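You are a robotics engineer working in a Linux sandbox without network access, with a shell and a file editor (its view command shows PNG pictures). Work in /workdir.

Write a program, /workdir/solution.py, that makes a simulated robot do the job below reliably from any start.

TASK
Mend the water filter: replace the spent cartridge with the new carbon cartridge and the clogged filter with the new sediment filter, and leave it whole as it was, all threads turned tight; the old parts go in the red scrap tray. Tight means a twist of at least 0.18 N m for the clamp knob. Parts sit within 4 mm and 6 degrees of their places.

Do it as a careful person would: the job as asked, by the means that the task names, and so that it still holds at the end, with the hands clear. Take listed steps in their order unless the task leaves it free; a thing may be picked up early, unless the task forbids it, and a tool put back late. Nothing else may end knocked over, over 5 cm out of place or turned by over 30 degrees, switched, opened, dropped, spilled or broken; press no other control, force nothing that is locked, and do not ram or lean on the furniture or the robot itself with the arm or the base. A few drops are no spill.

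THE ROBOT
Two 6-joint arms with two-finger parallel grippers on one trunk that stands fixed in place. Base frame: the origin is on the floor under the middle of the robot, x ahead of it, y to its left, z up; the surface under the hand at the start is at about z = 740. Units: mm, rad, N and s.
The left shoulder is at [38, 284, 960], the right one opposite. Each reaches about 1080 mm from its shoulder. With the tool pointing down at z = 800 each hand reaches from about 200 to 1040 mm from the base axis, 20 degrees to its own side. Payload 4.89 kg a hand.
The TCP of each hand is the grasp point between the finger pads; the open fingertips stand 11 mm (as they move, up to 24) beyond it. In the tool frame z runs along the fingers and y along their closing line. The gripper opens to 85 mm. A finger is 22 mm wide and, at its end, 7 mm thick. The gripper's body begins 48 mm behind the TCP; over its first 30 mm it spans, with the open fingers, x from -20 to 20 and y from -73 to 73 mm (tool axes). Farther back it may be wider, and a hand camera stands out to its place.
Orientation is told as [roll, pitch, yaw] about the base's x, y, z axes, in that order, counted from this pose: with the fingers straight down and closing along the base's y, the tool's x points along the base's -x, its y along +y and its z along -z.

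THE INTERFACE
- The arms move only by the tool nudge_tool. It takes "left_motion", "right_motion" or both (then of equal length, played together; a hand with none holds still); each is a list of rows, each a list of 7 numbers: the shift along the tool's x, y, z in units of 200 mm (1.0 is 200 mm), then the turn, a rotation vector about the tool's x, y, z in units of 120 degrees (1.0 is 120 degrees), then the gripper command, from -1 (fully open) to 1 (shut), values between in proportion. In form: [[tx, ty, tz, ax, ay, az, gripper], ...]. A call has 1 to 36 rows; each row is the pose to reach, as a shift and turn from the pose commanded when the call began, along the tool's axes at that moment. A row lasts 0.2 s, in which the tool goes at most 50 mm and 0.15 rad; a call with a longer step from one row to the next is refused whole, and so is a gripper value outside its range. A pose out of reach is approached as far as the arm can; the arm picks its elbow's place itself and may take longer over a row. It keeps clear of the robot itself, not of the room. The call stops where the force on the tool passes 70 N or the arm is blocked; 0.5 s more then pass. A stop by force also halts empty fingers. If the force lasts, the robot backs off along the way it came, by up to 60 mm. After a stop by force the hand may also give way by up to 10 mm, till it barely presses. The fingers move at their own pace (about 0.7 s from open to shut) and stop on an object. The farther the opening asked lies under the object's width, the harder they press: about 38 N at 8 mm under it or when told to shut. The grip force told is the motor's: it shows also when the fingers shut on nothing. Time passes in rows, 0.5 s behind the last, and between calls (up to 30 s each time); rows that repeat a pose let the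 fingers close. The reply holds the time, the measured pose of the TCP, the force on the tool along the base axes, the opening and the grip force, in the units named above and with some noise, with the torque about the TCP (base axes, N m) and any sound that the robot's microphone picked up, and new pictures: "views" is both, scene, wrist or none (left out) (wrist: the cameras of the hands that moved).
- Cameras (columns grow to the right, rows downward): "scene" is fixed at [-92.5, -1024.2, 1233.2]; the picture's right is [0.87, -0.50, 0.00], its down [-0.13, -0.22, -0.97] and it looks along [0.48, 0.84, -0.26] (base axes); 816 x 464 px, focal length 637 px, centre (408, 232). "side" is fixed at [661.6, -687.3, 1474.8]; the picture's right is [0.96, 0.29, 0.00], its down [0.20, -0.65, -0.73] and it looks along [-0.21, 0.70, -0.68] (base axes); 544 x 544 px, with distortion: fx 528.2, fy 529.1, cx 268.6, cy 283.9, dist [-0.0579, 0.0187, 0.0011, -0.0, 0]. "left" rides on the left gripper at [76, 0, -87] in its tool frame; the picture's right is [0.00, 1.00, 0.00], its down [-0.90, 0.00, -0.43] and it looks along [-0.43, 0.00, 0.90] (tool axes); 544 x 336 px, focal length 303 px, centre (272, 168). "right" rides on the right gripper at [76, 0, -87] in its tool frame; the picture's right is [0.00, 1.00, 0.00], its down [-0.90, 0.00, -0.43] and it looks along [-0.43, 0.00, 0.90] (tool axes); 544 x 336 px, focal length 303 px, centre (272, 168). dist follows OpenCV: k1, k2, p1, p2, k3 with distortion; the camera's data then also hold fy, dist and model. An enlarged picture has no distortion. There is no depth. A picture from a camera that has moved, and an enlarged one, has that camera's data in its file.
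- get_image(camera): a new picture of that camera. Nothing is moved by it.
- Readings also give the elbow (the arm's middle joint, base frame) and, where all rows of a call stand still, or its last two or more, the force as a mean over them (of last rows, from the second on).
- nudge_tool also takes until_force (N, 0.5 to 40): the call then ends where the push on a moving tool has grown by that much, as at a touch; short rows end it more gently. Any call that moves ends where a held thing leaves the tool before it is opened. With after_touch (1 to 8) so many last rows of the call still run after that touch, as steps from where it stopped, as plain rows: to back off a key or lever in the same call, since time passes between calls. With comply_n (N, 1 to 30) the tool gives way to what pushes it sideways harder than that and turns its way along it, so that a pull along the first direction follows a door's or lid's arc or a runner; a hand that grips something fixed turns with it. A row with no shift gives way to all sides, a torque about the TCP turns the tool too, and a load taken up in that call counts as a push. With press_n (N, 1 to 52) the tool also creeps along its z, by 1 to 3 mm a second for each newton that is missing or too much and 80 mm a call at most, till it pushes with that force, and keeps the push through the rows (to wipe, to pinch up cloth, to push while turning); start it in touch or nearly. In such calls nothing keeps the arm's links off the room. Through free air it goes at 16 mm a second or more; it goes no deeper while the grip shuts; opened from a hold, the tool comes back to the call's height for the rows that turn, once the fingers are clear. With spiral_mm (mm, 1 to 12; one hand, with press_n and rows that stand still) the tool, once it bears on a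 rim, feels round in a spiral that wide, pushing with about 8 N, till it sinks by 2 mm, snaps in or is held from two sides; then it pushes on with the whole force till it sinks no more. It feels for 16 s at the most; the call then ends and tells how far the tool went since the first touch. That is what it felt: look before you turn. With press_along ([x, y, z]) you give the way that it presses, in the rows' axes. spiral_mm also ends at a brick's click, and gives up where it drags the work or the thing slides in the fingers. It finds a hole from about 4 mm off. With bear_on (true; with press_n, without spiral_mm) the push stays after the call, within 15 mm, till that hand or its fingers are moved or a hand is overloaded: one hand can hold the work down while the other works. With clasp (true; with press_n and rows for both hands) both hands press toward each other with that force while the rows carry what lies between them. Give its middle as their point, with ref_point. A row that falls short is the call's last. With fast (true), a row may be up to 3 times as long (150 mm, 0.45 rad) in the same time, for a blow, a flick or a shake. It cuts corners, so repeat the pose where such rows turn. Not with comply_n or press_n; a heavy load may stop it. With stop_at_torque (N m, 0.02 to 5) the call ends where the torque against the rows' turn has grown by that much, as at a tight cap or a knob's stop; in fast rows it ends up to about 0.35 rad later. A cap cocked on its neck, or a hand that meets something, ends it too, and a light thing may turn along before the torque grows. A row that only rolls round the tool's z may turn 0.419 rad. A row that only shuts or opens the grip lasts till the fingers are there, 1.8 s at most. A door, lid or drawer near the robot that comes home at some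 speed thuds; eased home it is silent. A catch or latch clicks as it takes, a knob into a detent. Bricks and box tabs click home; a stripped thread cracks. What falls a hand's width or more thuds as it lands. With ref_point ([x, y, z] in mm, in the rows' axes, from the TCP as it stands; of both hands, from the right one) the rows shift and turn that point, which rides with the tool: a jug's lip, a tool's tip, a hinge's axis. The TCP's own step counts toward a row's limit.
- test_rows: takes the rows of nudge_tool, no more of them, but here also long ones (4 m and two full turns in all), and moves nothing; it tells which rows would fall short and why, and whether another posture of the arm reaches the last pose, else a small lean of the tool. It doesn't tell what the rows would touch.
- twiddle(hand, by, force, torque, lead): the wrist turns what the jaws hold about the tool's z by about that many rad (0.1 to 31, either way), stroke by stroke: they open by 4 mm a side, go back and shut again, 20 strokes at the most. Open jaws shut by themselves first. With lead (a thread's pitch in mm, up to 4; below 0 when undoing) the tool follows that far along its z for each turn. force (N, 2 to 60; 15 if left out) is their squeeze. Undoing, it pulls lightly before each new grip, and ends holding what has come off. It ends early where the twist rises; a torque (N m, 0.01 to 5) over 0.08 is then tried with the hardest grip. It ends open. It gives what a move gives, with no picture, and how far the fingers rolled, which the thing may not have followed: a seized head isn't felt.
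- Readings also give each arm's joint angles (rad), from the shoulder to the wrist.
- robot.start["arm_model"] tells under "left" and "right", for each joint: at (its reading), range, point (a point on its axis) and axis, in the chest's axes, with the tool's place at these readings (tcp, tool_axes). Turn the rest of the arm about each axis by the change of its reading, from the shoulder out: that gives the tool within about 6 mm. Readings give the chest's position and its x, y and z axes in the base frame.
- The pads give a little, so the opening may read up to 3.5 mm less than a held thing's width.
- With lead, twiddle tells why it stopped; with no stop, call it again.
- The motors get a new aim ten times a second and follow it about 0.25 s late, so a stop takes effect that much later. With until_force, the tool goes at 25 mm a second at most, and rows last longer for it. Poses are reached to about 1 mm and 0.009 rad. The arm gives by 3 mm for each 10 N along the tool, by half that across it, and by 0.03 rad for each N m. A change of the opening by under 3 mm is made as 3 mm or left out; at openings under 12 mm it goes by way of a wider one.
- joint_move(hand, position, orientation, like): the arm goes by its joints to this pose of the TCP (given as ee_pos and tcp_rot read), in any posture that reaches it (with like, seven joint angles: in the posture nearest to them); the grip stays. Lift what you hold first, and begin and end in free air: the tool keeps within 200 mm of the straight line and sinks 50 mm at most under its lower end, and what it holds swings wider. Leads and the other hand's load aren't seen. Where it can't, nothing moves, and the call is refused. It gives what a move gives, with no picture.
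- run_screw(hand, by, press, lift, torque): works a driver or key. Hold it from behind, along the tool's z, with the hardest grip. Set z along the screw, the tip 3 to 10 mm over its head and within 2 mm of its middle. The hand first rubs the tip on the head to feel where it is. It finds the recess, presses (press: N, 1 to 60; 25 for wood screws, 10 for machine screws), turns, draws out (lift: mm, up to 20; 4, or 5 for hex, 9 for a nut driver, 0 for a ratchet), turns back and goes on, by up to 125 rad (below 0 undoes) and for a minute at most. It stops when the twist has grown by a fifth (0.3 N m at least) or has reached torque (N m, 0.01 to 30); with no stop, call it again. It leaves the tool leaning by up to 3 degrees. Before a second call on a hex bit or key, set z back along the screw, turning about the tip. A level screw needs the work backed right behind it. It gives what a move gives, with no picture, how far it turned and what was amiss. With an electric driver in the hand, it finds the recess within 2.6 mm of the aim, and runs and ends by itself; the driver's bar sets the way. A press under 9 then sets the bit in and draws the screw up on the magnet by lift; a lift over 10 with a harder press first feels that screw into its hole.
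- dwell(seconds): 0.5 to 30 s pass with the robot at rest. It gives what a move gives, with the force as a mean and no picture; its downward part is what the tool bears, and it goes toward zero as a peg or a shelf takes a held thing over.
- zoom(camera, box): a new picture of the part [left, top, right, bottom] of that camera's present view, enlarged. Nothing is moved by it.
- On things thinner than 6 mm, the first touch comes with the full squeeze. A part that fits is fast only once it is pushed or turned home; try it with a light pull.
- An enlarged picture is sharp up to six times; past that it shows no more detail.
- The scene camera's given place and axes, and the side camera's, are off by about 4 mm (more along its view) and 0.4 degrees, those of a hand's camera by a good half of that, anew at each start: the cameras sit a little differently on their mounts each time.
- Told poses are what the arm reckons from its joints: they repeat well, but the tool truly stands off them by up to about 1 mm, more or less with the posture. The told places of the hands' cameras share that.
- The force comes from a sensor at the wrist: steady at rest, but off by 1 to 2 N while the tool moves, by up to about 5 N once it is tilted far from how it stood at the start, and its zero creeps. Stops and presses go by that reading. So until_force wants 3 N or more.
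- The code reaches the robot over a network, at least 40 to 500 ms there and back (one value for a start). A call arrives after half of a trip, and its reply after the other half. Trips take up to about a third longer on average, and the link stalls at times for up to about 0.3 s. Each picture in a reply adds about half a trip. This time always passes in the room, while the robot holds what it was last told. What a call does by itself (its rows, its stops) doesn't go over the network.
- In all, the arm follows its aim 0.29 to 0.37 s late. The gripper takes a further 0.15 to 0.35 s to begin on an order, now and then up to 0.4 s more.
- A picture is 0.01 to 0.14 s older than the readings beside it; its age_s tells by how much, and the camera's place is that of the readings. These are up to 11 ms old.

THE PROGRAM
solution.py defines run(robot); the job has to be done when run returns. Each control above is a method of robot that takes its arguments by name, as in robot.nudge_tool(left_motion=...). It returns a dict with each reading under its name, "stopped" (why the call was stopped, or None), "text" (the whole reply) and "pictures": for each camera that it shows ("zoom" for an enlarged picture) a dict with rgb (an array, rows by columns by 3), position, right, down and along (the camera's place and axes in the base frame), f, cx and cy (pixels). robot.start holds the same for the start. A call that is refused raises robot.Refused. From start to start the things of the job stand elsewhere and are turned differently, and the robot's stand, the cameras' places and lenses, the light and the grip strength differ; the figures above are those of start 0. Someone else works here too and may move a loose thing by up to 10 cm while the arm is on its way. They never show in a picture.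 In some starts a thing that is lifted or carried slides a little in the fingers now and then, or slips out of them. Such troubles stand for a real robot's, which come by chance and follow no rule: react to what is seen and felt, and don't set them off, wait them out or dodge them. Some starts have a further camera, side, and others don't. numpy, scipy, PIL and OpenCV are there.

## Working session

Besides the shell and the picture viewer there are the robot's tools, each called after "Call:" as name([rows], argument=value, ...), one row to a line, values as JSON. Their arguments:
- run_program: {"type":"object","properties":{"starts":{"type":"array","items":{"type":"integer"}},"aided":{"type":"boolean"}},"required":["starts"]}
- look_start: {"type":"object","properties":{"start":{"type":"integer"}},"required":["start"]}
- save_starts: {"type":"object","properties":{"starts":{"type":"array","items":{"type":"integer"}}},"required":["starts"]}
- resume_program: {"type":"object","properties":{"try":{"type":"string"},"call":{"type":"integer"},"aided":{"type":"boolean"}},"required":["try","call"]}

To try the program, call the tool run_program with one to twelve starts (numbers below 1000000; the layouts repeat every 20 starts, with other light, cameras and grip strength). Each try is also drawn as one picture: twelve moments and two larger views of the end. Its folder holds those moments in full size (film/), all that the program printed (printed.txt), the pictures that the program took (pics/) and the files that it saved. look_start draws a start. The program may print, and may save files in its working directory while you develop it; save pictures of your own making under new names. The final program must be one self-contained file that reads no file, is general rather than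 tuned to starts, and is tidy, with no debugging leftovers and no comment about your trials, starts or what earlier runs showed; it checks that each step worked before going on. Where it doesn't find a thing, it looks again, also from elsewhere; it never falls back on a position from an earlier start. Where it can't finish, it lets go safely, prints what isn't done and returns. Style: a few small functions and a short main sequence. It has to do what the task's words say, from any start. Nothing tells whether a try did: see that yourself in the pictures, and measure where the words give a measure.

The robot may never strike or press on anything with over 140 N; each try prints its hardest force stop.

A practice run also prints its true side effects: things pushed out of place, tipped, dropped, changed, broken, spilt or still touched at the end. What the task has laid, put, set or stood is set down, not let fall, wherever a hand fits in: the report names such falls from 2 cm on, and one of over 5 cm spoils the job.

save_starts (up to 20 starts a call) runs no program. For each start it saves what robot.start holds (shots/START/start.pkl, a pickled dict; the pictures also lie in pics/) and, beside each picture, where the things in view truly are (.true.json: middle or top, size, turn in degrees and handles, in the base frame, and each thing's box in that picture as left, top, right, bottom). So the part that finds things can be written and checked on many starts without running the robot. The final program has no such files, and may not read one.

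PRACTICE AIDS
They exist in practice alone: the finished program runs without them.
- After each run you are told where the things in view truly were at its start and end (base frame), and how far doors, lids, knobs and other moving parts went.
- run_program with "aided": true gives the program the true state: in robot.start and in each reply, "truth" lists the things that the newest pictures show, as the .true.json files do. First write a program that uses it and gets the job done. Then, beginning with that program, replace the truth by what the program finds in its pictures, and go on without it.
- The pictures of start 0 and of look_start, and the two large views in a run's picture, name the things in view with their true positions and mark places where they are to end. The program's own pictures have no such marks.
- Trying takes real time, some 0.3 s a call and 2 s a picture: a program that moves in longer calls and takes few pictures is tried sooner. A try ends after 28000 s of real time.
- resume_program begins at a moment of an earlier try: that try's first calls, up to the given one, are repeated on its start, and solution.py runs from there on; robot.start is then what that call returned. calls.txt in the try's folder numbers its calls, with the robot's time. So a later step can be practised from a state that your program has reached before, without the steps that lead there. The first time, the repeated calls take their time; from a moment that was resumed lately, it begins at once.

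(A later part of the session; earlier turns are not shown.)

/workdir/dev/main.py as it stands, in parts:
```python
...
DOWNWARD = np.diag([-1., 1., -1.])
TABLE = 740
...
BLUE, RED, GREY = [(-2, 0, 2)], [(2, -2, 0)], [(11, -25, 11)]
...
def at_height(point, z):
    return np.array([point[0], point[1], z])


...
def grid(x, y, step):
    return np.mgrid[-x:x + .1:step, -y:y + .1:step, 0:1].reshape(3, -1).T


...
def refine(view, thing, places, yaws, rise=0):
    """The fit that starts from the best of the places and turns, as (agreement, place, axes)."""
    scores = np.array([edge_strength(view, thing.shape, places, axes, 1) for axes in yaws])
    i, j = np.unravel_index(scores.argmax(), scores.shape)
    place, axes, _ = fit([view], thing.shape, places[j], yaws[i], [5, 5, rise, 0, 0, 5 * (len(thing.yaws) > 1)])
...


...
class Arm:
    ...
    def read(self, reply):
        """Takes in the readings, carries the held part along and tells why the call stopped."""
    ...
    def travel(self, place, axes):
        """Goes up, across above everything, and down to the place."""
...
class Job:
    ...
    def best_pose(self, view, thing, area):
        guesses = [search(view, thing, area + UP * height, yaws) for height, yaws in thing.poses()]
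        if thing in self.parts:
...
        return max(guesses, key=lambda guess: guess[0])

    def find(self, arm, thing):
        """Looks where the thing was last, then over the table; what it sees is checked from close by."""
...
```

```bash
cd /workdir; cat dev/main.py
```

```text
"""Mends the water filter.

The left hand takes off the knob and the housing and parks them on the grey tray, the right hand
puts the old parts in the red tray, and the left hand builds the filter up again. Things are found
by laying their outlines over the hand cameras' pictures. Units: mm, degrees, N.
"""
import cv2
import numpy as np
from scipy.spatial.transform import Rotation

UP = np.array([0., 0., 1.])
PITCH_AXIS = np.array([0., -1., 0.])
STRAIGHT = np.eye(3)
DOWNWARD = np.diag([-1., 1., -1.])
TABLE = 740
TRAY_FLOOR = TABLE + 4
BASE_TOP = TABLE + 30
ROD_TIP = TABLE + 174
CLEAR_HEIGHT = ROD_TIP + 36
THREAD_PITCH = 1.25
TIGHT = .26

# Tints weigh log red, green and blue: a thing has its tint where each row beats the surroundings by 1.
BLUE, RED, GREY = [(-2, 0, 2)], [(2, -2, 0)], [(11, -25, 11)]
ORANGE, WHITE, DARK = [(0, 4, -4), (8, 0, -8)], [(4, 0, 0), (0, 0, 4)], [(-3, 0, 0), (0, 0, -3)]


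class Trouble(Exception):
    """A step did not work."""


# ---------------------------------------------------------------- geometry

def unit(v):
    return v / (np.linalg.norm(v, axis=-1, keepdims=True) + 1e-12)


def apart(a, b):
    """Distance as seen from above."""
    return np.linalg.norm((a - b)[..., :2], axis=-1)


def at_height(point, z):
    return np.array([point[0], point[1], z])


def turn(degrees):
    return Rotation.from_rotvec(np.radians(degrees)).as_matrix()


def turns(step, span=360):
    return [turn(UP * yaw) for yaw in range(0, span, step)]


def circle(radius, sides=24):
    angles = np.arange(sides) * 2 * np.pi / sides
    return (radius * np.array([np.cos(angles), np.sin(angles), 0 * angles])).T


def rectangle(x, y):
    return np.array([[x, y, 0], [-x, y, 0], [-x, -y, 0], [x, -y, 0]], float)


def grid(x, y, step):
    return np.mgrid[-x:x + .1:step, -y:y + .1:step, 0:1].reshape(3, -1).T


def prism(corners, low, high, waist=1):
    """Points on a prism's edges, with each edge's direction and the normals of the two faces at it."""
    side = np.roll(corners, -1, 0) - corners
    along, up = unit(side), np.tile(UP, (len(side), 1))
    out = np.cross(along, UP)
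    shares = np.linspace(.1, .9, 9) if len(side) == 4 else [0, .5]
    rims = [(corners + s * side + z * UP, along, out, way * up) for s in shares for z, way in ((low, -1), (high, 1))]
    walls = [(corners * waist + z * UP, up, out, np.roll(out, 1, 0)) for z in np.arange(low + 4, high - 3, 7)]
    return np.hstack(rims + walls)


class Thing:
    """A thing's looks and, once it has been seen, its pose. The place is the middle of its top."""

    def __init__(self, name, tint, radius, height, shape, yaws=(STRAIGHT,), extra=()):
        self.name, self.tint, self.radius, self.height, self.shape, self.yaws = name, tint, radius, height, shape, yaws
        self.body = np.vstack([shape[0], *extra])
        self.place, self.axes = None, STRAIGHT

    def points(self):
        return self.body @ self.axes.T + self.place

    def bottom(self):
        return self.points()[:, 2].min()

    def poses(self):
        """The heights and the turns in which it may rest."""
        return [(TABLE + self.height, self.yaws)]


class Part(Thing):
    """A part that sits on the rod with its top at seat, and is gripped depth below that top."""

    def __init__(self, name, tint, width, height, seat, depth, tilt=0, shape=None, yaws=(STRAIGHT,)):
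        tube = prism(circle(width / 2 + .1), -height, 0, .97)
        super().__init__(name, tint, width / 2, height, tube if shape is None else shape, yaws, [tube[0]])
        self.width, self.seat, self.depth, self.tilt = width, seat, depth, tilt

    def upright(self):
        return self.axes[2, 2] > np.cos(np.radians(20))

    def poses(self):
        return [(TRAY_FLOOR + self.height, self.yaws)]


# ---------------------------------------------------------------- seeing

def contrast(a, b):
    return np.linalg.norm(a - b, axis=-1) / ((a + b).mean(-1) / 2 + 10)


class View:
    """A hand camera's picture, corrected for the camera's mount, with what hides the scene masked."""

    def __init__(self, picture, mount, hidden):
        self.f, self.centre = picture['f'], np.array([picture['cx'], picture['cy']]) - .5
        self.eye, self.axes = np.array(picture['position']), np.array([picture[k] for k in ('right', 'down', 'along')])
        self.eye, self.axes = self.mounted(mount)
        self.rgb = cv2.GaussianBlur(picture['rgb'].astype(np.float32) + 4, (0, 0), .8)
        self.free = np.pad(np.ones(np.array(self.rgb.shape[:2]) - 6, np.float32), 3)
        for points in hidden:
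            cv2.fillConvexPoly(self.free, cv2.convexHull(self.project(points).astype(np.int32)), 0)

    def mounted(self, mount):
        return self.eye + mount[:3] @ self.axes, turn(mount[3:]) @ self.axes

    def project(self, points, mount=np.zeros(6)):
        eye, axes = self.mounted(mount)
        rays = (points - eye) @ axes.T
        return self.centre + self.f * rays[..., :2] / np.maximum(rays[..., 2:], 1)

    def outline(self, shape, places, axes):
        """The edge points that show at each place: whose they are, the points, pixels, normals and px per mm."""
        points, along, one, other = shape @ axes.T
        front = [(self.eye - places) @ n.T > (points * n).sum(1) for n in (one, other)]
        owner, i = np.nonzero((front[0] != front[1]) | (front[0] & ((one * other).sum(1) < .1)))
        points = points[i] + places[owner]
        pixels = self.project(points)
        normals = unit(self.project(points + along[i]) - pixels)[:, ::-1] * [1, -1]
        return owner, shape[0, i], pixels, normals, self.f / np.maximum((points - self.eye) @ self.axes[2:].T, 1)


def sample(image, pixels):
    flat = np.vstack([pixels.reshape(-1, 2), [0, 0]]).astype(np.float32)[None]
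    pieces = np.array_split(flat, flat.shape[1] // 30000 + 1, 1)
    values = [cv2.remap(image, p, None, cv2.INTER_LINEAR, borderMode=cv2.BORDER_REPLICATE)[0] for p in pieces]
    return np.concatenate(values)[:-1].reshape(pixels.shape[:-1] + image.shape[2:])


def edge_strength(view, shape, places, axes, blur):
    """For each place, how strong the picture's edges are within blur mm of the outline."""
    owner, _, pixels, normals, scale = view.outline(shape, places, axes)
    step = normals * (blur * scale + 1)
    across, along = (contrast(sample(view.rgb, pixels + d), sample(view.rgb, pixels - d))
                     for d in (step, step[:, ::-1] * [1, -1]))
    edge, seen = np.maximum(across - along, 0), sample(view.free, pixels)
    found, free, whole = (np.bincount(owner, w, len(places)) for w in (seen * edge / (edge + .4), seen, None))
    return found / np.maximum(free, .6 * whole + 1)


def nearest_edges(view, pixels, step):
    """How many steps (-10 to 10) from each pixel the best edge lies, and how sure that is."""
    spots = pixels[:, None] + np.arange(-12, 13)[:, None] * step[:, None]
    line = sample(view.rgb, spots)
    slope = contrast(line[:, 2:], line[:, :-2]) * (sample(view.free, spots).min(1, keepdims=True) > .99)
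    k = (slope[:, 1:-1] * np.exp(-(np.arange(-10, 11) / 12) ** 2)).argmax(1)
    a, b, c = (slope[np.arange(len(k)), k + i] for i in range(3))
    peak = (b >= a) & (b > c)
    sure = peak * np.minimum(np.maximum(b, contrast(line[:, 0], line[:, -1])) / .2, 1)
    return k - 10 + peak * (a - c) / (a - 2 * b + c - 1e-9) / 2, sure


def agreement(view, thing, place, axes):
    """The share of the outline that lies right on an edge of the picture."""
    _, _, pixels, normals, scale = view.outline(thing.shape, place[None], axes)
    steps, sure = nearest_edges(view, pixels, normals * np.maximum(scale * max(thing.radius / 25, 1), 2) / 5)
    return sure[abs(steps) < 3.5].sum() / max(sample(view.free, pixels).sum(), .6 * len(pixels) + 1)


def fit(views, shape, place, axes, slack, reaches=(3, 2, 1.5, 1.5)):
    """Draws the outline onto the edges. slack: the play in its shift, its turn and the camera's mount."""
    slack, change = np.pad(slack, (0, 12 - len(slack))), np.zeros(12)

    def posed(q):
        return place + (q * slack)[:3], turn((q * slack)[3:6]) @ axes, (q * slack)[6:]

    def drawn(view, points, q):
        shifted, turned, mount = posed(q)
        return view.project(points @ turned.T + shifted, mount)

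    def gaps(view, reach):
        shifted, turned, _ = posed(change)
        _, points, _, normals, scale = view.outline(shape, shifted[None], turned)
        pixels = drawn(view, points, change)
        steps, sure = nearest_edges(view, pixels, normals * scale * reach / 12)
        slopes = [((drawn(view, points, change + d / 100) - pixels) * normals / scale).sum(1) * 100 for d in np.eye(12)]
        return [steps * reach / 12, sure, *slopes]

    for reach in reaches:
        table, step = np.hstack([gaps(view, reach) for view in views]), np.zeros(12)
        gap, sure, slopes = table[0], table[1], table[2:]
        for width in (1, .5, .3, .2, .2):
            weighted = slopes * 4 * sure / (1 + ((gap - step @ slopes) / (reach * width)) ** 2) ** 2
            step = np.linalg.solve(weighted @ slopes.T + np.eye(12), weighted @ gap - change)
        change = change + step
    return posed(change)


def refine(view, thing, places, yaws, rise=0):
    """The fit that starts from the best of the places and turns, as (agreement, place, axes)."""
    scores = np.array([edge_strength(view, thing.shape, places, axes, 1) for axes in yaws])
    i, j = np.unravel_index(scores.argmax(), scores.shape)
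    place, axes, _ = fit([view], thing.shape, places[j], yaws[i], [5, 5, rise, 0, 0, 5 * (len(thing.yaws) > 1)])
    return agreement(view, thing, place, axes), place, axes


def search(view, thing, places, yaws):
    """The best pose by tint and outline among all places and turns, as (agreement, place, axes)."""
    places = places[sample(view.free, view.project(places)) > 0]
    if not len(places):
        return 0, None, None
    tint = np.log(view.rgb) @ np.float32(thing.tint).T
    inner, outer = (view.project(places[:, None] + circle(thing.radius * k, 12)) for k in (.8, 1.8))
    lead = sample(tint, inner) - np.median(sample(tint, outer), 1, keepdims=True)
    share = (np.clip(lead, 0, 1).min(2) * sample(view.free, inner)).mean(1)
    best = np.argsort(-share)[:600]
    places, tinted = places[best], np.minimum(2 * share[best], 1)
    scores = np.array([edge_strength(view, thing.shape, places, axes, 2) for axes in yaws]) * tinted
    i, j = np.unravel_index(scores.argmax(), scores.shape)
    score, place, axes = refine(view, thing, places[j] + grid(2, 2, 2), yaws[i:i + 1])
    return score * tinted[j], place, axes


# ---------------------------------------------------------------- the arms

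def finger_corners(width):
    """Corners of the two fingers in the tool's frame."""
    tip = 25 - 13 * (width / 85) ** 2.5
    finger = np.array([(x, width / 2 + y, tip - z) for x in (-12, 12) for y, z in ((0, 0), (9, 0), (20, 25), (55, 50), (0, 60))])
    return finger, finger * [1, -1, 1]


def hand_balls(width):
    """Balls (x, y, z, radius) in the tool's frame that cover the fingers, the hand and its camera."""
    y = width / 2
    finger = np.array([(0, y + 4, 12, 12), (0, y + 5, -6, 12), (0, y + 16, -25, 19), (0, y / 2 + 32, -50, 23), (0, 32, -70, 22)])
    return np.vstack([finger, finger * [1, -1, 1, 1], (0, 0, -68, 20), (82, 0, -98, 28), (55, 0, -105, 18), (-48, 0, -103, 31),
                      [(0, 0, z, 43) for z in (-110, -145, -195, -242, -270)]])


def wrist_balls(side, place, axes):
    """Balls that cover the wrist's joints and the forearm's end, and how much reach the arm has to spare."""
    shoulder = np.array([60, 420 * side, 960])
    last = place - 242 * axes[:, 2]
    bearing = np.arctan2(*(last - shoulder)[1::-1]) + side * np.arcsin(min(134 / apart(last, shoulder), 1))
    out = side * np.array([-np.sin(bearing), np.cos(bearing), 0])
    link = side * unit(np.cross(axes[:, 2], out))
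    first = last - 100 * link + 127 * out
    centres = [last - k * link for k in (50, 100, 136)] + [first + k * out for k in (-67, 0, 30)]
    return np.c_[centres, np.full(6, 45)], 805 - np.linalg.norm(first - shoulder)


class Arm:
    def __init__(self, robot, name, side):
        self.robot, self.name, self.side = robot, name, side
        self.mount, self.opening, self.held, self.hold = np.zeros(6), 85, None, None
        self.read(robot.start)

    def read(self, reply):
        """Takes in the readings, carries the held part along and tells why the call stopped."""
        self.place = np.array(reply[self.name + '_ee_pos'], float)
        self.axes = Rotation.from_euler('xyz', reply[self.name + '_tcp_rot']).as_matrix() @ DOWNWARD
        self.width, self.twist = reply[self.name + '_width'], reply[self.name + '_moment'][2]
        part, stopped = self.held, reply.get('stopped') or ''
        if part and ('left the tool' in stopped or self.width < part.width - 4):
            self.held = None
            raise Trouble(f'the {part.name} slipped out of the fingers')
        if part:
            part.place, part.axes = self.place + self.axes @ self.hold[0], self.axes @ self.hold[1]
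        return stopped

    def carry(self, part):
        """Notes how the part lies in the hand; the jaws have centred it between them."""
        self.held, self.hold = part, ((part.place - self.place) @ self.axes * [1, 0, 1], self.axes.T @ part.axes)

    def nudge(self, shift=np.zeros(3), spin=np.zeros(3), rows=1, **options):
        grip = 1 - 2 * self.opening / 85
        motion = [[*(shift * k / 200).tolist(), *(spin * k / 120).tolist(), grip] for k in np.arange(1, rows + 1) / rows]
        return self.read(self.robot.nudge_tool(**{self.name + '_motion': motion}, views='none', **options))

    def set_opening(self, opening):
        self.opening = min(float(opening), 85)
        self.nudge()

    def twiddle(self, **options):
        return self.read(self.robot.twiddle(hand=self.name, force=30, **options))

    def move(self, place, axes, **options):
        shift = (place - self.place) @ self.axes
        spin = np.degrees(Rotation.from_matrix(self.axes.T @ axes).as_rotvec())
        return self.nudge(shift, spin, int(max(np.linalg.norm(shift) / 40, np.linalg.norm(spin) / 8)) + 1, **options)

    def go(self, place, axes, within=3):
        """Moves through free air and checks the arrival."""
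        for _ in range(4):
            if np.linalg.norm(place - self.place) < within and abs(axes - self.axes).max() < within / 150:
                return
            if self.move(place, axes):
                break
        if np.linalg.norm(place - self.place) > 3:
            raise Trouble(f'the {self.name} arm did not get to its place')

    def feel(self, place, axes, force=5):
        """Moves slowly and straight up or down until something is touched; tells the way that is left."""
        for z in np.linspace(self.place[2], place[2], int(abs(place[2] - self.place[2]) / 45) + 2)[1:]:
            if self.move(at_height(place, z), axes, until_force=force):
                break
        return abs(self.place[2] - place[2])

    def travel(self, place, axes):
        """Goes up, across above everything, and down to the place."""
        hanging = np.linalg.norm(self.held.points() - self.place, axis=1).max() if self.held else 40
        height = max(place[2], CLEAR_HEIGHT + hanging)
        if apart(place, self.place) > 12 or abs(axes - self.axes).max() > .15:
            self.go(at_height(self.place, max(self.place[2], height - 10)), self.axes, 12)
            self.go(at_height(place, height), axes)
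        self.go(place, axes)

    def look(self, past_load=False):
        hidden = [corners @ self.axes.T + self.place for corners in finger_corners(self.width)]
        if past_load and self.held:
            hidden.append(self.held.points())
        return View(self.robot.get_image(camera=self.name)['pictures'][self.name], self.mount, hidden)

    def look_down_on(self, point, height):
        self.travel(at_height(point, height) + [50 if self.held else -15, 0, 0], DOWNWARD)
        return self.look(past_load=True)

    def park(self):
        self.travel(np.array([380, 400 * self.side, 1150]), DOWNWARD)

    def room(self, place, axes, opening, obstacles):
        """The smallest gap around hand and wrist when they come straight down to this pose."""
        balls = hand_balls(opening)
        balls[:, :3] = balls[:, :3] @ axes.T + place
        balls = np.vstack([balls, wrist_balls(self.side, place, axes)[0]])
        gaps = obstacles - balls[:, None, :3]
        gaps[..., 2] = np.minimum(gaps[..., 2], 0)
        spare = wrist_balls(self.side, at_height(place, CLEAR_HEIGHT + 70), axes)[1]
        return min((np.linalg.norm(gaps, axis=2) - balls[:, 3:]).min(), spare)

    def choose(self, poses, opening, obstacles):
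        """The pose with the most room, among those that point down and ahead."""
        def merit(pose):
            heading = np.degrees(np.arctan2(-pose[1][0, 1], pose[1][1, 1]))
            return min(self.room(*pose, opening, obstacles), 22) - .1 * abs(heading + 15 * self.side)
        return max((pose for pose in poses if pose[1][1, 1] > -.1), key=merit)


# ---------------------------------------------------------------- the job

class Job:
    def __init__(self, robot):
        self.left, self.right = Arm(robot, 'left', 1), Arm(robot, 'right', -1)
        base = np.hstack([prism(circle(35.7), -11, -1.5), prism(rectangle(74.7, 54.7) + [21.7, 0, 0], -42, -14.4)])
        spout = grid(32, 6, 4) + [101, 34, 115]
        rod = circle(4, 4) + UP * (ROD_TIP - TABLE - 42)
        self.filter = Thing('water filter', BLUE, 41, 42, base, turns(6), [spout, rod])
        self.grey = Thing('grey tray', GREY, 100, 14, prism(rectangle(92.5, 127), -12, -1), turns(3, 180))
        self.red = Thing('red tray', RED, 75, 30, prism(rectangle(81.5, 72), -29, 0), turns(4, 180))
        self.spent = Part('spent cartridge', DARK, 46, 75, BASE_TOP + 75, 24, tilt=40)
        self.carbon = Part('carbon cartridge', BLUE, 46, 75, BASE_TOP + 75, 24, tilt=40)
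        self.clogged = Part('clogged filter', ORANGE, 46, 42, BASE_TOP + 117, 12)
        self.sediment = Part('sediment filter', WHITE, 46, 42, BASE_TOP + 117, 12)
        self.housing = Part('housing', BLUE, 58, 128, BASE_TOP + 128, 20, shape=prism(circle(29.05), -6, 0))
        lobes = circle(17 - .85 * np.cos(np.arange(36) * np.pi / 3), 36)
        self.knob = Part('clamp knob', DARK, 31, 23, BASE_TOP + 151, 8, shape=prism(lobes, -15.2, -2.2), yaws=turns(6, 60))
        self.parts = [self.knob, self.housing, self.clogged, self.spent, self.carbon, self.sediment]

    def seat(self, part):
        return at_height(self.filter.place, part.seat)

    def on_rod(self, part):
        return apart(part.place, self.filter.place) < 6

    def obstacles(self, part, place):
        things = [t for t in (self.filter, self.grey, self.red, *self.parts) if t is not part and t.place is not None]
        points = np.vstack([t.points() for t in things])
        return points[apart(points, place) > 40]

    # Finding things

    def confirm(self, view, thing, rise=0):
        """Measures the thing where it is thought to be; tells whether it is there."""
        score, place, axes = refine(view, thing, thing.place + grid(8, 8, 2), [thing.axes], rise)
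        if score > .5:
            thing.place, thing.axes = place, axes
        return score > .5

    def best_pose(self, view, thing, area):
        guesses = [search(view, thing, area + UP * height, yaws) for height, yaws in thing.poses()]
        if thing in self.parts:
            guesses.append(refine(view, thing, self.seat(thing) + np.arange(-2, 26)[:, None] * UP, thing.yaws, 3))
        return max(guesses, key=lambda guess: guess[0])

    def find(self, arm, thing):
        """Looks where the thing was last, then over the table; what it sees is checked from close by."""
        lookouts = [np.array([x, y * arm.side, 0]) for x in (520, 680, 400) for y in (180, 20, 340)]
        if thing.place is not None:
            lookouts.insert(0, thing.place)
        for lookout in lookouts:
            view = arm.look_down_on(lookout, TABLE + 380)
            score, place, _ = self.best_pose(view, thing, grid(320, 560, 4) + [600, 0, 0])
            if score > .3:
                view = arm.look_down_on(place, TABLE + (250 if thing in self.parts and not arm.held else 330))
                score, place, axes = self.best_pose(view, thing, at_height(place, 0) + grid(48, 48, 3))
                if score > .45:
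                    thing.place, thing.axes = place, axes
                    return
        raise Trouble(f'the {thing.name} was not found')

    def check(self, arm, thing):
        """Measures the filter or a tray anew, and looks for it if it has gone."""
        view = arm.look_down_on(thing.place, TABLE + 330)
        if not self.confirm(view, thing):
            self.find(arm, thing)
        return view

    def calibrate(self, arm):
        """Finds how the camera sits on the hand from views of the housing's lid from all around."""
        self.find(arm, self.filter)
        lid, views = self.seat(self.housing), []
        arm.mount = np.zeros(6)
        for yaw, offset in ((-90, (0, 0, 110)), (-45, (30, 60, 150)), (0, (0, 0, 100)), (45, (20, -60, 150)), (90, (0, 0, 110))):
            axes = turn(UP * yaw * arm.side) @ DOWNWARD
            arm.move(lid - axes @ offset, axes)
            views.append(arm.look())
        slack = [5, 5, 0, 0, 0, 0, 2, 2, 2, .3, .3, .3]
        lid, _, arm.mount = fit(views, self.housing.shape, lid, STRAIGHT, slack, (8, 6, 4, 2.5, 1.5, 1.5))
        for part in (self.knob, self.housing, self.clogged, self.spent):
            part.place = at_height(lid, part.seat)
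        self.filter.place = at_height(lid, self.filter.place[2])
        if not self.confirm(arm.look(), self.housing):
            raise Trouble(f'the {arm.name} camera could not be calibrated')

    # Handling parts

    def grasp_pose(self, arm, part):
        point = part.place - part.axes[:, 2] * part.depth
        poses = []
        for yaw in turns(60 if part is self.knob else 6):
            axes = part.axes @ yaw @ turn(PITCH_AXIS * part.tilt) @ DOWNWARD
            back = max(part.bottom() + 27 - point[2], 0)
            poses.append((point - axes[:, 2] * back, axes))
        return arm.choose(poses, part.width + 22, self.obstacles(part, point))

    def take(self, arm, part):
        """Measures the part from just above it and once more between the fingers, then grips it."""
        place, axes = self.grasp_pose(arm, part)
        arm.opening = min(part.width + 22, 85)
        arm.travel(place + 80 * UP, axes)
        if not self.confirm(arm.look(), part):
            raise Trouble(f'the {part.name} is not where it was')
        place, axes = self.grasp_pose(arm, part)
        arm.travel(place + 80 * UP, axes)
        if arm.feel(place, axes) > 3:
            raise Trouble(f'something is in the way of the fingers at the {part.name}')
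        arm.go(place, axes, .5)
        score, seen, _ = refine(arm.look(), part, part.place[None], [part.axes])
        if score < .3 or apart(seen, part.place) > 3:
            raise Trouble(f'the {part.name} is not between the fingers')
        arm.set_opening(part.width - 12)
        if abs(arm.width - part.width) > 4:
            raise Trouble(f'the grip on the {part.name} failed')

    def unscrew(self, arm):
        for _ in range(5):
            if 'come off' in arm.twiddle(by=-31, lead=-THREAD_PITCH):
                self.knob.place = at_height(self.knob.place, ROD_TIP + 15)
                self.knob.axes = arm.axes @ DOWNWARD
                return
        raise Trouble('the clamp knob did not come off')

    def lift(self, arm, part):
        self.take(arm, part)
        on_rod = self.on_rod(part)
        if on_rod and part is self.knob:
            self.unscrew(arm)
        arm.carry(part)
        if arm.feel(arm.place + UP * (ROD_TIP + 15 - part.bottom() if on_rod else 30), arm.axes, 12) > 5:
            raise Trouble(f'the {part.name} is stuck')

    def measure_slide(self, arm, part):
        """Sees how far the part has slid down in the fingers."""
        view, places = arm.look(), part.place + np.arange(-24, 5)[:, None] * UP
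        place = places[edge_strength(view, part.shape, places, part.axes, .5).argmax()]
        part.place = fit([view], part.shape, place, part.axes, [0, 0, 3])[0]
        arm.carry(part)

    def put_pose(self, arm, part, top):
        """The hand's pose in which the held part stands with its top there."""
        level = Rotation.align_vectors([UP], [part.axes[:, 2]])[0].as_matrix() @ arm.axes
        poses = [(top - yaw @ level @ arm.hold[0], yaw @ level) for yaw in turns(6)]
        return arm.choose(poses, part.width + 14, self.obstacles(part, top))

    def release(self, arm, part):
        arm.held = None
        arm.set_opening(part.width + 14)
        arm.feel(arm.place + 45 * UP, arm.axes)
        arm.go(arm.place + 35 * UP, arm.axes)

    def free_spot(self, part, tray):
        """The spot on the tray that is farthest from everything else."""
        spots = (grid(45, 75, 15) if tray is self.grey else grid(36, 0, 72)) @ tray.axes.T + tray.place
        others = np.vstack([t.points() for t in (self.filter, *self.parts) if t is not part and t.place is not None])
        return spots[apart(spots[:, None], others).min(1).argmax()]

    def set_down(self, arm, part, tray):
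        self.check(arm, tray)
        top = at_height(self.free_spot(part, tray), TRAY_FLOOR + part.height)
        place, axes = self.put_pose(arm, part, top)
        arm.travel(place + 95 * UP, axes)
        self.measure_slide(arm, part)
        arm.feel(place - 6 * UP, axes)
        if part.bottom() > TRAY_FLOOR + 8:
            raise Trouble(f'something is in the way on the {tray.name}')
        part.place[2] = top[2]
        self.release(arm, part)

    def slip_on(self, arm, part):
        """Lowers the part over the rod; where it catches, it tries again a little to each side."""
        self.check(arm, self.filter)
        top = self.seat(part) + UP * (8 if part is self.knob else 0)
        place, axes = self.put_pose(arm, part, top)
        arm.travel(place + UP * (CLEAR_HEIGHT - 10 - top[2] + part.height), axes)
        self.measure_slide(arm, part)
        place = top - axes @ arm.hold[0]
        arm.go(at_height(place, arm.place[2]), axes, .4)
        for offset in (0, *circle(1.5, 6), *circle(3, 9)):
            arm.feel(place + offset - 5 * UP, axes)
            if part.place[2] - top[2] > 2.5:
                self.measure_slide(arm, part)
            if part.place[2] - top[2] < 2.5:
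                return
            arm.feel(arm.place + 4 * UP, axes)
        raise Trouble(f'the {part.name} does not go on the rod')

    def tighten(self, arm):
        """Turns the knob down, then proves the twist with a short turn."""
        arm.held = None
        for _ in range(4):
            if 'torque asked' in arm.twiddle(by=18, lead=THREAD_PITCH, torque=TIGHT):
                break
        arm.set_opening(self.knob.width - 12)
        loose = arm.twist
        for _ in range(5):
            arm.nudge(spin=UP)
            if abs(arm.twist - loose) > TIGHT:
                self.knob.place, self.knob.axes = self.seat(self.knob), arm.axes @ DOWNWARD
                return
        raise Trouble('the clamp knob is not tight')

    def placed(self, part, goal):
        if goal is self.filter:
            return np.linalg.norm(part.place - self.seat(part)) < 3.5
        inside = abs((part.points() - goal.place) @ goal.axes)[:, :2] < goal.body[:, :2].max(0)
        return inside.all() and part.bottom() < TRAY_FLOOR + 15

    def bring(self, arm, part, goal):
        """Brings the part to a tray or onto the rod and sees that it is there, starting over after trouble."""
        trouble = None
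        for _ in range(6):
            try:
                if arm.held:
                    self.set_down(arm, part, self.grey if arm is self.left else self.red)
                if trouble:
                    self.find(arm, part)
                    if part is not self.knob and self.placed(part, goal):
                        return
                self.lift(arm, part)
                if goal is self.filter:
                    self.slip_on(arm, part)
                    if part is self.knob:
                        self.tighten(arm)
                    self.release(arm, part)
                else:
                    self.set_down(arm, part, goal)
                if self.confirm(arm.look(), part, 3) and self.placed(part, goal):
                    return
                raise Trouble(f'the {part.name} is not in its place')
            except Trouble as error:
                trouble = error
                self.back_off(arm, part)
        raise trouble

    def back_off(self, arm, part):
        if not arm.held:
            arm.set_opening(part.width + 22)
        arm.feel(at_height(arm.place, max(arm.place[2], CLEAR_HEIGHT)), arm.axes, 12)

    def survey(self):
        self.left.park()
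        self.calibrate(self.right)
        self.find(self.right, self.red)
        self.right.park()
        self.calibrate(self.left)
        for thing in (self.grey, self.carbon, self.sediment):
            self.find(self.left, thing)
        self.find(self.left, self.knob)


def run(robot):
    job = Job(robot)
    left, right = job.left, job.right
    try:
        job.survey()
        job.bring(left, job.knob, job.grey)
        job.bring(left, job.housing, job.grey)
        left.park()
        job.bring(right, job.clogged, job.red)
        job.bring(right, job.spent, job.red)
        right.park()
        for part in (job.carbon, job.sediment, job.housing, job.knob):
            job.bring(left, part, job.filter)
        left.park()
        print('done')
    except Trouble as trouble:
        print('not done:', trouble)
```

```bash
cd /workdir; cat dev/tail.py dev/mk.sh dev/sh2.py; cat tools.py
```

```text
# ======================= practice logging =======================
import pickle, time, traceback
LOG, DATA, STATE = [], [], dict(clock=0, truth={})
def log(*a, show=False):
    s = '%6.1f ' % STATE['clock'] + ' '.join(str(np.round(x, 2).tolist()) if isinstance(x, (np.ndarray, float, np.floating)) else str(x) for x in a)
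    LOG.append(s)
    if show: print(s)
def wrap(owner, name, after):
    f = getattr(owner, name) if owner else globals()[name]
    def g(*a, **k):
        r = f(*a, **k); after(r, *a, **k); return r
    setattr(owner, name, g) if owner else globals().__setitem__(name, g)
NAMES = {'housing': 'clear housing', 'red tray': 'red scrap tray'}
def err(thing, place):
    t = STATE['truth'].get(NAMES.get(thing.name, thing.name))
    if not t or place is None: return ''
    c = np.array(t['centre'], float)
    if thing.name == 'water filter': c = at_height(c + turn(UP * t['yaw']) @ [-32.5, 0, 0], 782)
    elif t['tilt'] < 20: c[2] += thing.height / 2
    return 'err %s tilt %s' % ((place - c).round(1).tolist(), t['tilt'])
_read = Arm.read
def read(self, reply):
    STATE['clock'] = reply['clock']
    s = reply.get('stopped')
    if s: log('   stop', self.name, s[:70], np.array(reply[self.name + '_ee_pos']), np.array(reply[self.name + '_force']), show=not any(k in s for k in ('as much as was asked', 'come off', 'torque asked')))
    self.force = np.array(reply[self.name + '_force'])
    return _read(self, reply)
Arm.read = read
class Spy:
    def __init__(s, robot): s.r = robot
    def __getattr__(s, k): return getattr(s.r, k)
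    def get_image(s, **k):
        r = s.r.get_image(**k); STATE['truth'] = {t['name']: t for t in r.get('truth') or [] if 'centre' in t}
        q = dict(r['pictures'][k['camera']]); q['rgb'] = cv2.imencode('.png', q['rgb'])[1]
        arm = getattr(STATE['job'], k['camera'])
        DATA.append(dict(tag='', pic=q, truth=r.get('truth'), p=arm.place, R=arm.axes, w=arm.width, mount=arm.mount, cam=k['camera'], fits=[])); return r
def on_refine(r, view, thing, *a, **k):
    DATA[-1]['fits'].append((thing.name, *r)); log('  #%d' % (len(DATA) - 1), thing.name, 'q', float(r[0]), r[1], 'ax', r[2][:, 2], err(thing, r[1]))
wrap(None, 'refine', on_refine)
wrap(Job, '__init__', lambda r, j, robot: STATE.update(job=j))
wrap(Job, 'calibrate', lambda r, j, arm: log('mount', arm.name, arm.mount, err(j.filter, j.filter.place)))
wrap(Job, 'find', lambda r, j, arm, t: log('found', t.name, t.place, t.axes[:, 2]))
wrap(Job, 'take', lambda r, j, arm, t, *a: log('took', t.name, arm.place, 'w', arm.width, 'F', arm.force))
wrap(Job, 'measure_slide', lambda r, j, arm, t: (DATA[-1]['fits'].append((t.name, 0, t.place, t.axes)), log('  #%d slide' % (len(DATA) - 1), t.name, 'top over tcp', t.place[2] - arm.place[2], 'z', t.place[2], err(t, t.place))))
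wrap(Job, 'slip_on', lambda r, j, arm, t: log('on', t.name, t.place - j.seat(t), 'F', arm.force))
wrap(Job, 'tighten', lambda r, j, arm: log('tight', arm.twist, arm.place))
wrap(Job, 'bring', lambda r, j, arm, t, g: log('BROUGHT', t.name, t.place - j.seat(t) if g is j.filter else t.place))
def on_choose(r, arm, poses, opening, obstacles):
    log('  pose', r[0], 'heading', np.degrees(np.arctan2(-r[1][0, 1], r[1][1, 1])), 'room', float(arm.room(*r, opening, obstacles)))
wrap(Arm, 'choose', on_choose)
def trouble_init(self, text): Exception.__init__(self, text); log('TROUBLE', text, show=True)
Trouble.__init__ = trouble_init
_run = run
def run(robot):
    t = time.process_time()
    try: _run(Spy(robot))
    except Exception: log(traceback.format_exc()[-900:], show=True)
    finally:
        log('cpu', time.process_time() - t, 'pics', len(DATA))
        open('log.txt', 'w').write('\n'.join(LOG)); pickle.dump(DATA, open('data.pkl', 'wb'))
cd /workdir
if [ "$1" = dev ]; then cat dev/main.py dev/tail.py $2 > solution.py; else cp dev/main.py solution.py; fi
python3 -c "import ast;ast.parse(open('solution.py').read())"
# python3 sh2.py cols scale run:idx,idx   -> v.png with the fits drawn
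import sys,pickle; sys.path.insert(0,'/workdir')
from tools import *
exec(open('/workdir/dev/main.py').read())
class R: start=start(0)
J=Job(R); TH={t.name:t for t in (J.filter,J.grey,J.red,*J.parts)}
def load_view(d):
    pic=dict(d['pic']); pic['rgb']=cv2.imdecode(pic['rgb'],1)
    return View(pic,d['mount'],[c@d['R'].T+d['p'] for c in finger_corners(d['w'])]),pic['rgb'].copy()
def draw(im,V,shape,c,M,col=(0,255,0),s=1):
    for u in V.outline(shape,c[None],M)[2]: cv2.circle(im,tuple(((u+.5)*s*16-8).astype(int).tolist()),9,col,-1,cv2.LINE_AA,4)
if __name__=='__main__':
  ims=[]; s=float(sys.argv[2])
  for a in sys.argv[3:]:
    r,idx=a.split(':'); D=pickle.load(open(f'/workdir/runs/{r}/data.pkl','rb'))
    for i in idx.split(','):
        d=D[int(i)]; V,im=load_view(d); im=cv2.resize(im,None,fx=s,fy=s,interpolation=cv2.INTER_CUBIC)
        if d['fits']:
            n,q,c,M=max(d['fits'],key=lambda f:f[1]); draw(im,V,TH[n].shape,c,M,s=s); cv2.putText(im,'%s %s %.2f'%(i,n,q),(5,15),0,.5,(255,255,0))
        ims.append(im)
  sheet(ims,int(sys.argv[1]),'/workdir/v.png')
import pickle, json, glob, numpy as np, cv2
from PIL import Image
def truth(n):
    T={}
    for f in sorted(glob.glob(f'/workdir/shots/{n}/pics/*.true.json')):
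        for t in json.load(open(f))['things']: T.setdefault(t['name'],t)
    return T
def start(n): return pickle.load(open(f'/workdir/shots/{n}/start.pkl','rb'))
def sheet(ims,cols,path,scale=1):
    h=max(i.shape[0] for i in ims); w=max(i.shape[1] for i in ims)
    rows=(len(ims)+cols-1)//cols
    S=np.zeros((rows*h,cols*w,3),np.uint8)
    for k,i in enumerate(ims): S[k//cols*h:k//cols*h+i.shape[0],k%cols*w:k%cols*w+i.shape[1]]=i[...,:3]
    if scale!=1: S=cv2.resize(S,None,fx=scale,fy=scale,interpolation=cv2.INTER_AREA if scale<1 else cv2.INTER_CUBIC)
    Image.fromarray(S).save(path)
def load(path):
    p={k:(np.array(v) if isinstance(v,list) else v) for k,v in json.load(open(path[:-4]+'.json')).items()}
    p['rgb']=np.array(Image.open(path).convert('RGB')); return p
def proj(p,X):
    d=np.asarray(X,float)-p['position']; z=d@p['along']
    return np.stack([p['cx']+p['f']*(d@p['right'])/z,p['cy']+p['f']*(d@p['down'])/z],-1)
def back(p,uv,z):
    uv=np.atleast_2d(uv).astype(float)
    d=p['along']+np.outer((uv[:,0]-p['cx'])/p['f'],p['right'])+np.outer((uv[:,1]-p['cy'])/p['f'],p['down'])
    return p['position']+d*((z-p['position'][2])/d[:,2])[:,None]
def poly(im,p,X,col=(0,255,0),s=1):
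    cv2.polylines(im,[np.round(((proj(p,X)+0.0)*s-0.5)*16).astype(np.int32)],False,col,1,cv2.LINE_AA,4)
def circ(c,r,z):
    a=np.linspace(0,2*np.pi,60); return np.c_[c[0]+r*np.cos(a),c[1]+r*np.sin(a),0*a+z]
```

```bash
cd /workdir/dev; python3 sh2.py 2 1.3 013_start0:18,19,20,21,26,27
```

```text
(no output)
```

View /workdir/v.png

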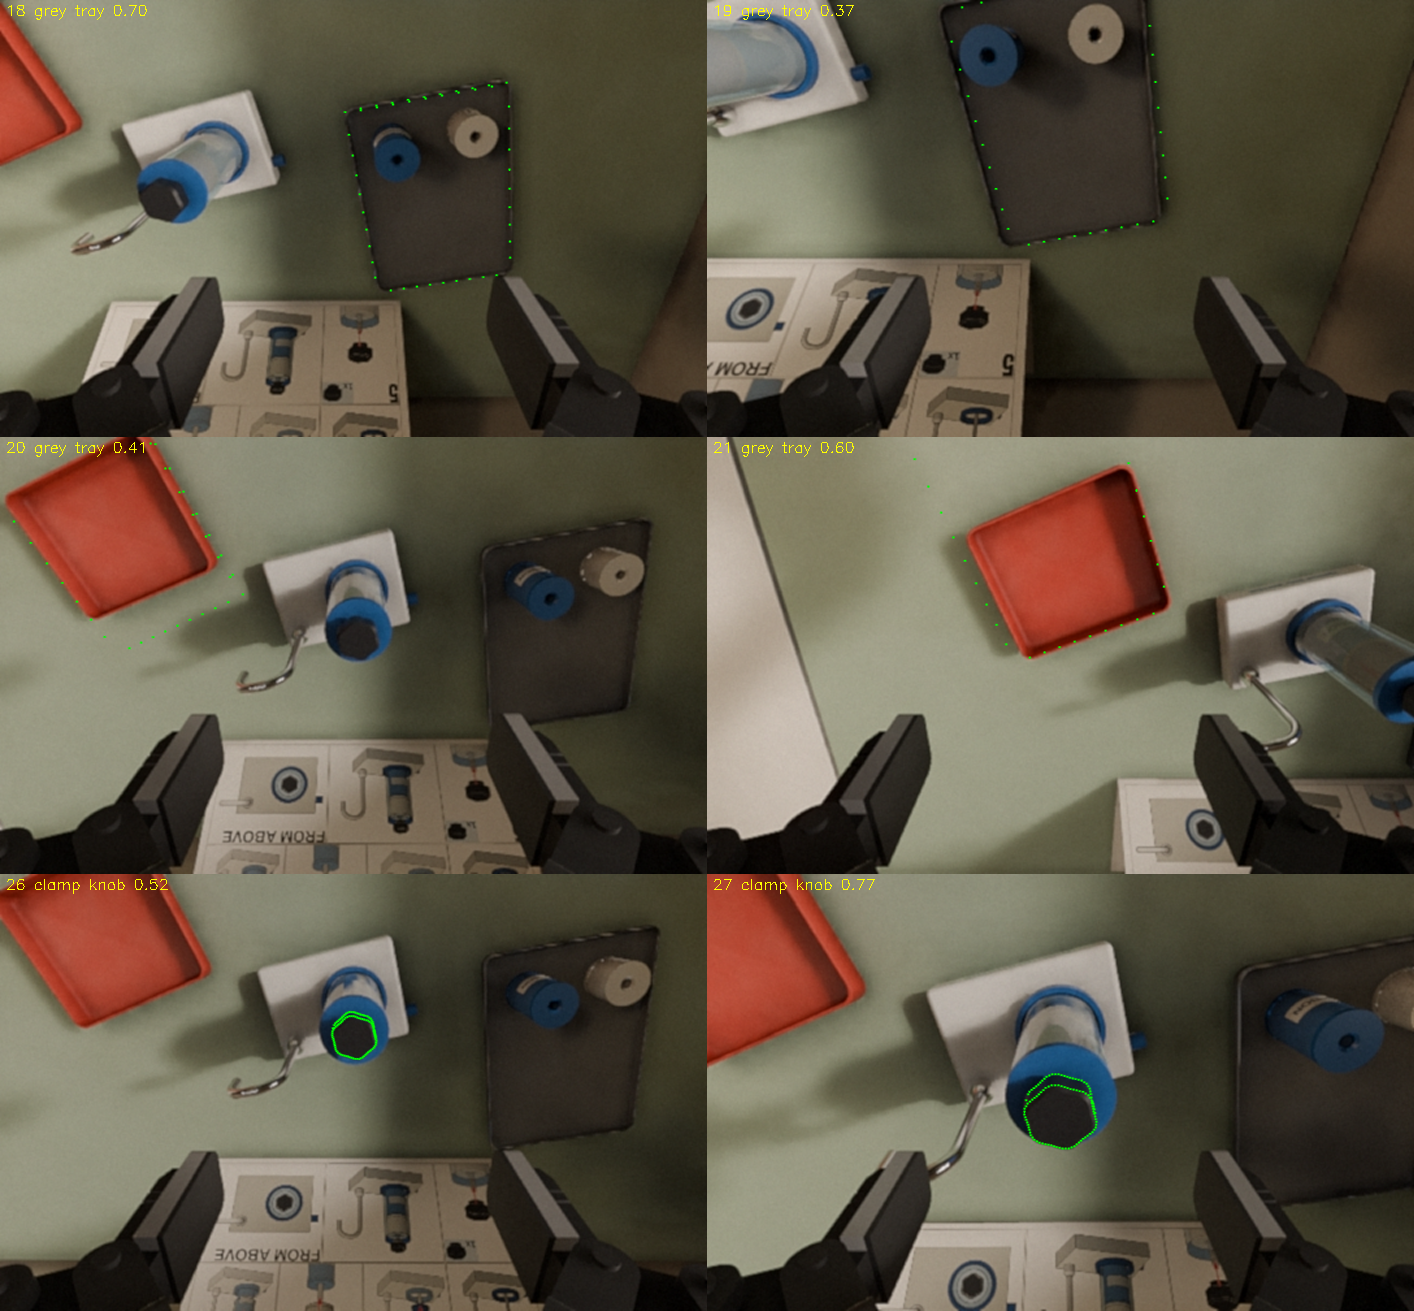

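```bash
cd /workdir; python3 - <<'E'
import re
s=open('dev/main.py').read()
s=s.replace("""BLUE, RED, GREY = [(-2, 0, 2)], [(2, -2, 0)], [(11, -25, 11)]""","""BLUE, RED, GREY = [(-2, 0, 2)], [(2, -2, 0)], [(11, -25, 11), (-5, 0, 0)]""")
s=s.replace("best = np.argsort(-share)[:600]","best = np.argsort(-share)[:1200]")
s=s.replace("""        self.travel(at_height(point, height) + [50 if self.held else -15, 0, 0], DOWNWARD)""","""        self.travel(at_height(point, height) + [50 if self.held else (point[2] - height) / 7, 0, 0], DOWNWARD)""")
s=s.replace("""        score, place, axes = refine(view, thing, thing.place + grid(8, 8, 2), [thing.axes], rise)""","""        yaws = [thing.axes @ yaw for yaw in thing.yaws] if thing is self.knob else [thing.axes]
        score, place, axes = refine(view, thing, thing.place + grid(8, 8, 2), yaws, rise)""")
s=s.replace("""        lookouts = [np.array([x, y * arm.side, 0]) for x in (520, 680, 400) for y in (180, 20, 340)]
""","""        lookouts = [np.array([x, y * arm.side, TABLE]) for x in (560, 700, 420) for y in (180, 20, 340)]
        area = grid(320, 560, 4) + [600, 0, 0]
""")
s=s.replace("""self.best_pose(view, thing, grid(320, 560, 4) + [600, 0, 0])""","""self.best_pose(view, thing, area)""")
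s=s.replace("""        self.find(self.left, self.knob)
""","")
open('dev/main.py','w').write(s)
E
sh dev/mk.sh dev
```

```text
(no output)
```

Call:
run_program(starts=[0], aided=true)

```text
start 0: the program ran to its end; ended at 112 s after 78 calls; force stops 0; side effects: none; picture: runs/014_start0/film.png
truly, at the start (base frame, mm): water filter middle [560.0, -8.0, 827.0], turned -76.0 degrees; carbon cartridge middle [549.0, 224.0, 781.0], turned -80.0 degrees; sediment filter middle [533.0, 313.0, 765.0], turned -80.0 degrees; clear housing middle [553.0, 24.0, 834.0], turned -76.0 degrees; clamp knob middle [553.0, 24.0, 909.0], turned -76.0 degrees; spent cartridge middle [553.0, 24.0, 807.0], turned -76.0 degrees; clogged filter middle [553.0, 24.0, 866.0], turned -76.0 degrees; filter scrap top [490.0, -242.0, 744.0], turned -68.0 degrees; red scrap tray middle [490.0, -242.0, 755.0], turned -68.0 degrees; grey tray middle [620.0, 283.0, 747.0], turned -80.0 degrees
truly, at the end (base frame, mm): water filter middle [560.0, -8.0, 827.0], turned -76.0 degrees; carbon cartridge middle [549.0, 224.0, 781.0], turned -80.0 degrees; sediment filter middle [533.0, 313.0, 765.0], turned -80.0 degrees; clear housing middle [553.0, 24.0, 834.0], turned -76.0 degrees; clamp knob middle [553.0, 24.0, 909.0], turned -76.0 degrees; spent cartridge middle [553.0, 24.0, 807.0], turned -76.0 degrees; clogged filter middle [553.0, 24.0, 866.0], turned -76.0 degrees; filter scrap top [490.0, -242.0, 744.0], turned -68.0 degrees; red scrap tray middle [490.0, -242.0, 755.0], turned -68.0 degrees
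 112.0 TROUBLE the grey tray was not found
not done: the grey tray was not found
```

```bash
cd /workdir/dev; grep -n "grey" ../runs/014_start0/log.txt; python3 sh2.py 3 .9 014_start0:18,19,20,21,22,23
```

```text
14:  59.5   #18 grey tray q 0.81 [622.87, 283.6, 754.0] ax [0.0, 0.0, 1.0] err [2.9, 0.6, 0.0] tilt 0
15:  62.2   #19 grey tray q 0.42 [622.14, 289.98, 754.0] ax [0.0, 0.0, 1.0] err [2.1, 7.0, 0.0] tilt 0
16:  66.4   #20 grey tray q 0.25 [615.18, 273.87, 754.0] ax [0.0, 0.0, 1.0] 
17:  70.1   #21 grey tray q 0.6 [622.75, 281.42, 754.0] ax [0.0, 0.0, 1.0] err [2.8, -1.6, 0.0] tilt 0
18:  72.6   #22 grey tray q 0.31 [622.14, 291.4, 754.0] ax [0.0, 0.0, 1.0] err [2.1, 8.4, 0.0] tilt 0
19:  76.2   #23 grey tray q 0.8 [623.57, 283.77, 754.0] ax [0.0, 0.0, 1.0] err [3.6, 0.8, 0.0] tilt 0
20:  78.9   #24 grey tray q 0.31 [620.76, 290.59, 754.0] ax [0.0, 0.0, 1.0] err [0.8, 7.6, 0.0] tilt 0
21:  83.0   #25 grey tray q 0.32 [623.43, 277.96, 754.0] ax [0.0, 0.0, 1.0] 
22:  86.3   #26 grey tray q 0.22 [622.81, 290.81, 754.0] ax [0.0, 0.0, 1.0] err [2.8, 7.8, 0.0] tilt 0
23:  89.8   #27 grey tray q 0.72 [623.54, 284.9, 754.0] ax [0.0, 0.0, 1.0] err [3.5, 1.9, 0.0] tilt 0
24:  92.2   #28 grey tray q 0.42 [620.6, 290.78, 754.0] ax [0.0, 0.0, 1.0] err [0.6, 7.8, 0.0] tilt 0
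25:  96.2   #29 grey tray q 0.43 [614.32, 280.26, 754.0] ax [0.0, 0.0, 1.0] 
26:  99.3   #30 grey tray q 0.34 [622.51, 289.5, 754.0] ax [0.0, 0.0, 1.0] err [2.5, 6.5, 0.0] tilt 0
27: 104.0   #31 grey tray q 0.37 [636.34, 30.48, 754.0] ax [0.0, 0.0, 1.0] 
28: 107.4   #32 grey tray q 0.43 [651.31, 0.46, 754.0] ax [0.0, 0.0, 1.0] err [31.3, -282.5, 0.0] tilt 0
29: 112.0   #33 grey tray q 0.28 [612.46, 291.64, 754.0] ax [0.0, 0.0, 1.0] 
30: 112.0 TROUBLE the grey tray was not found
```

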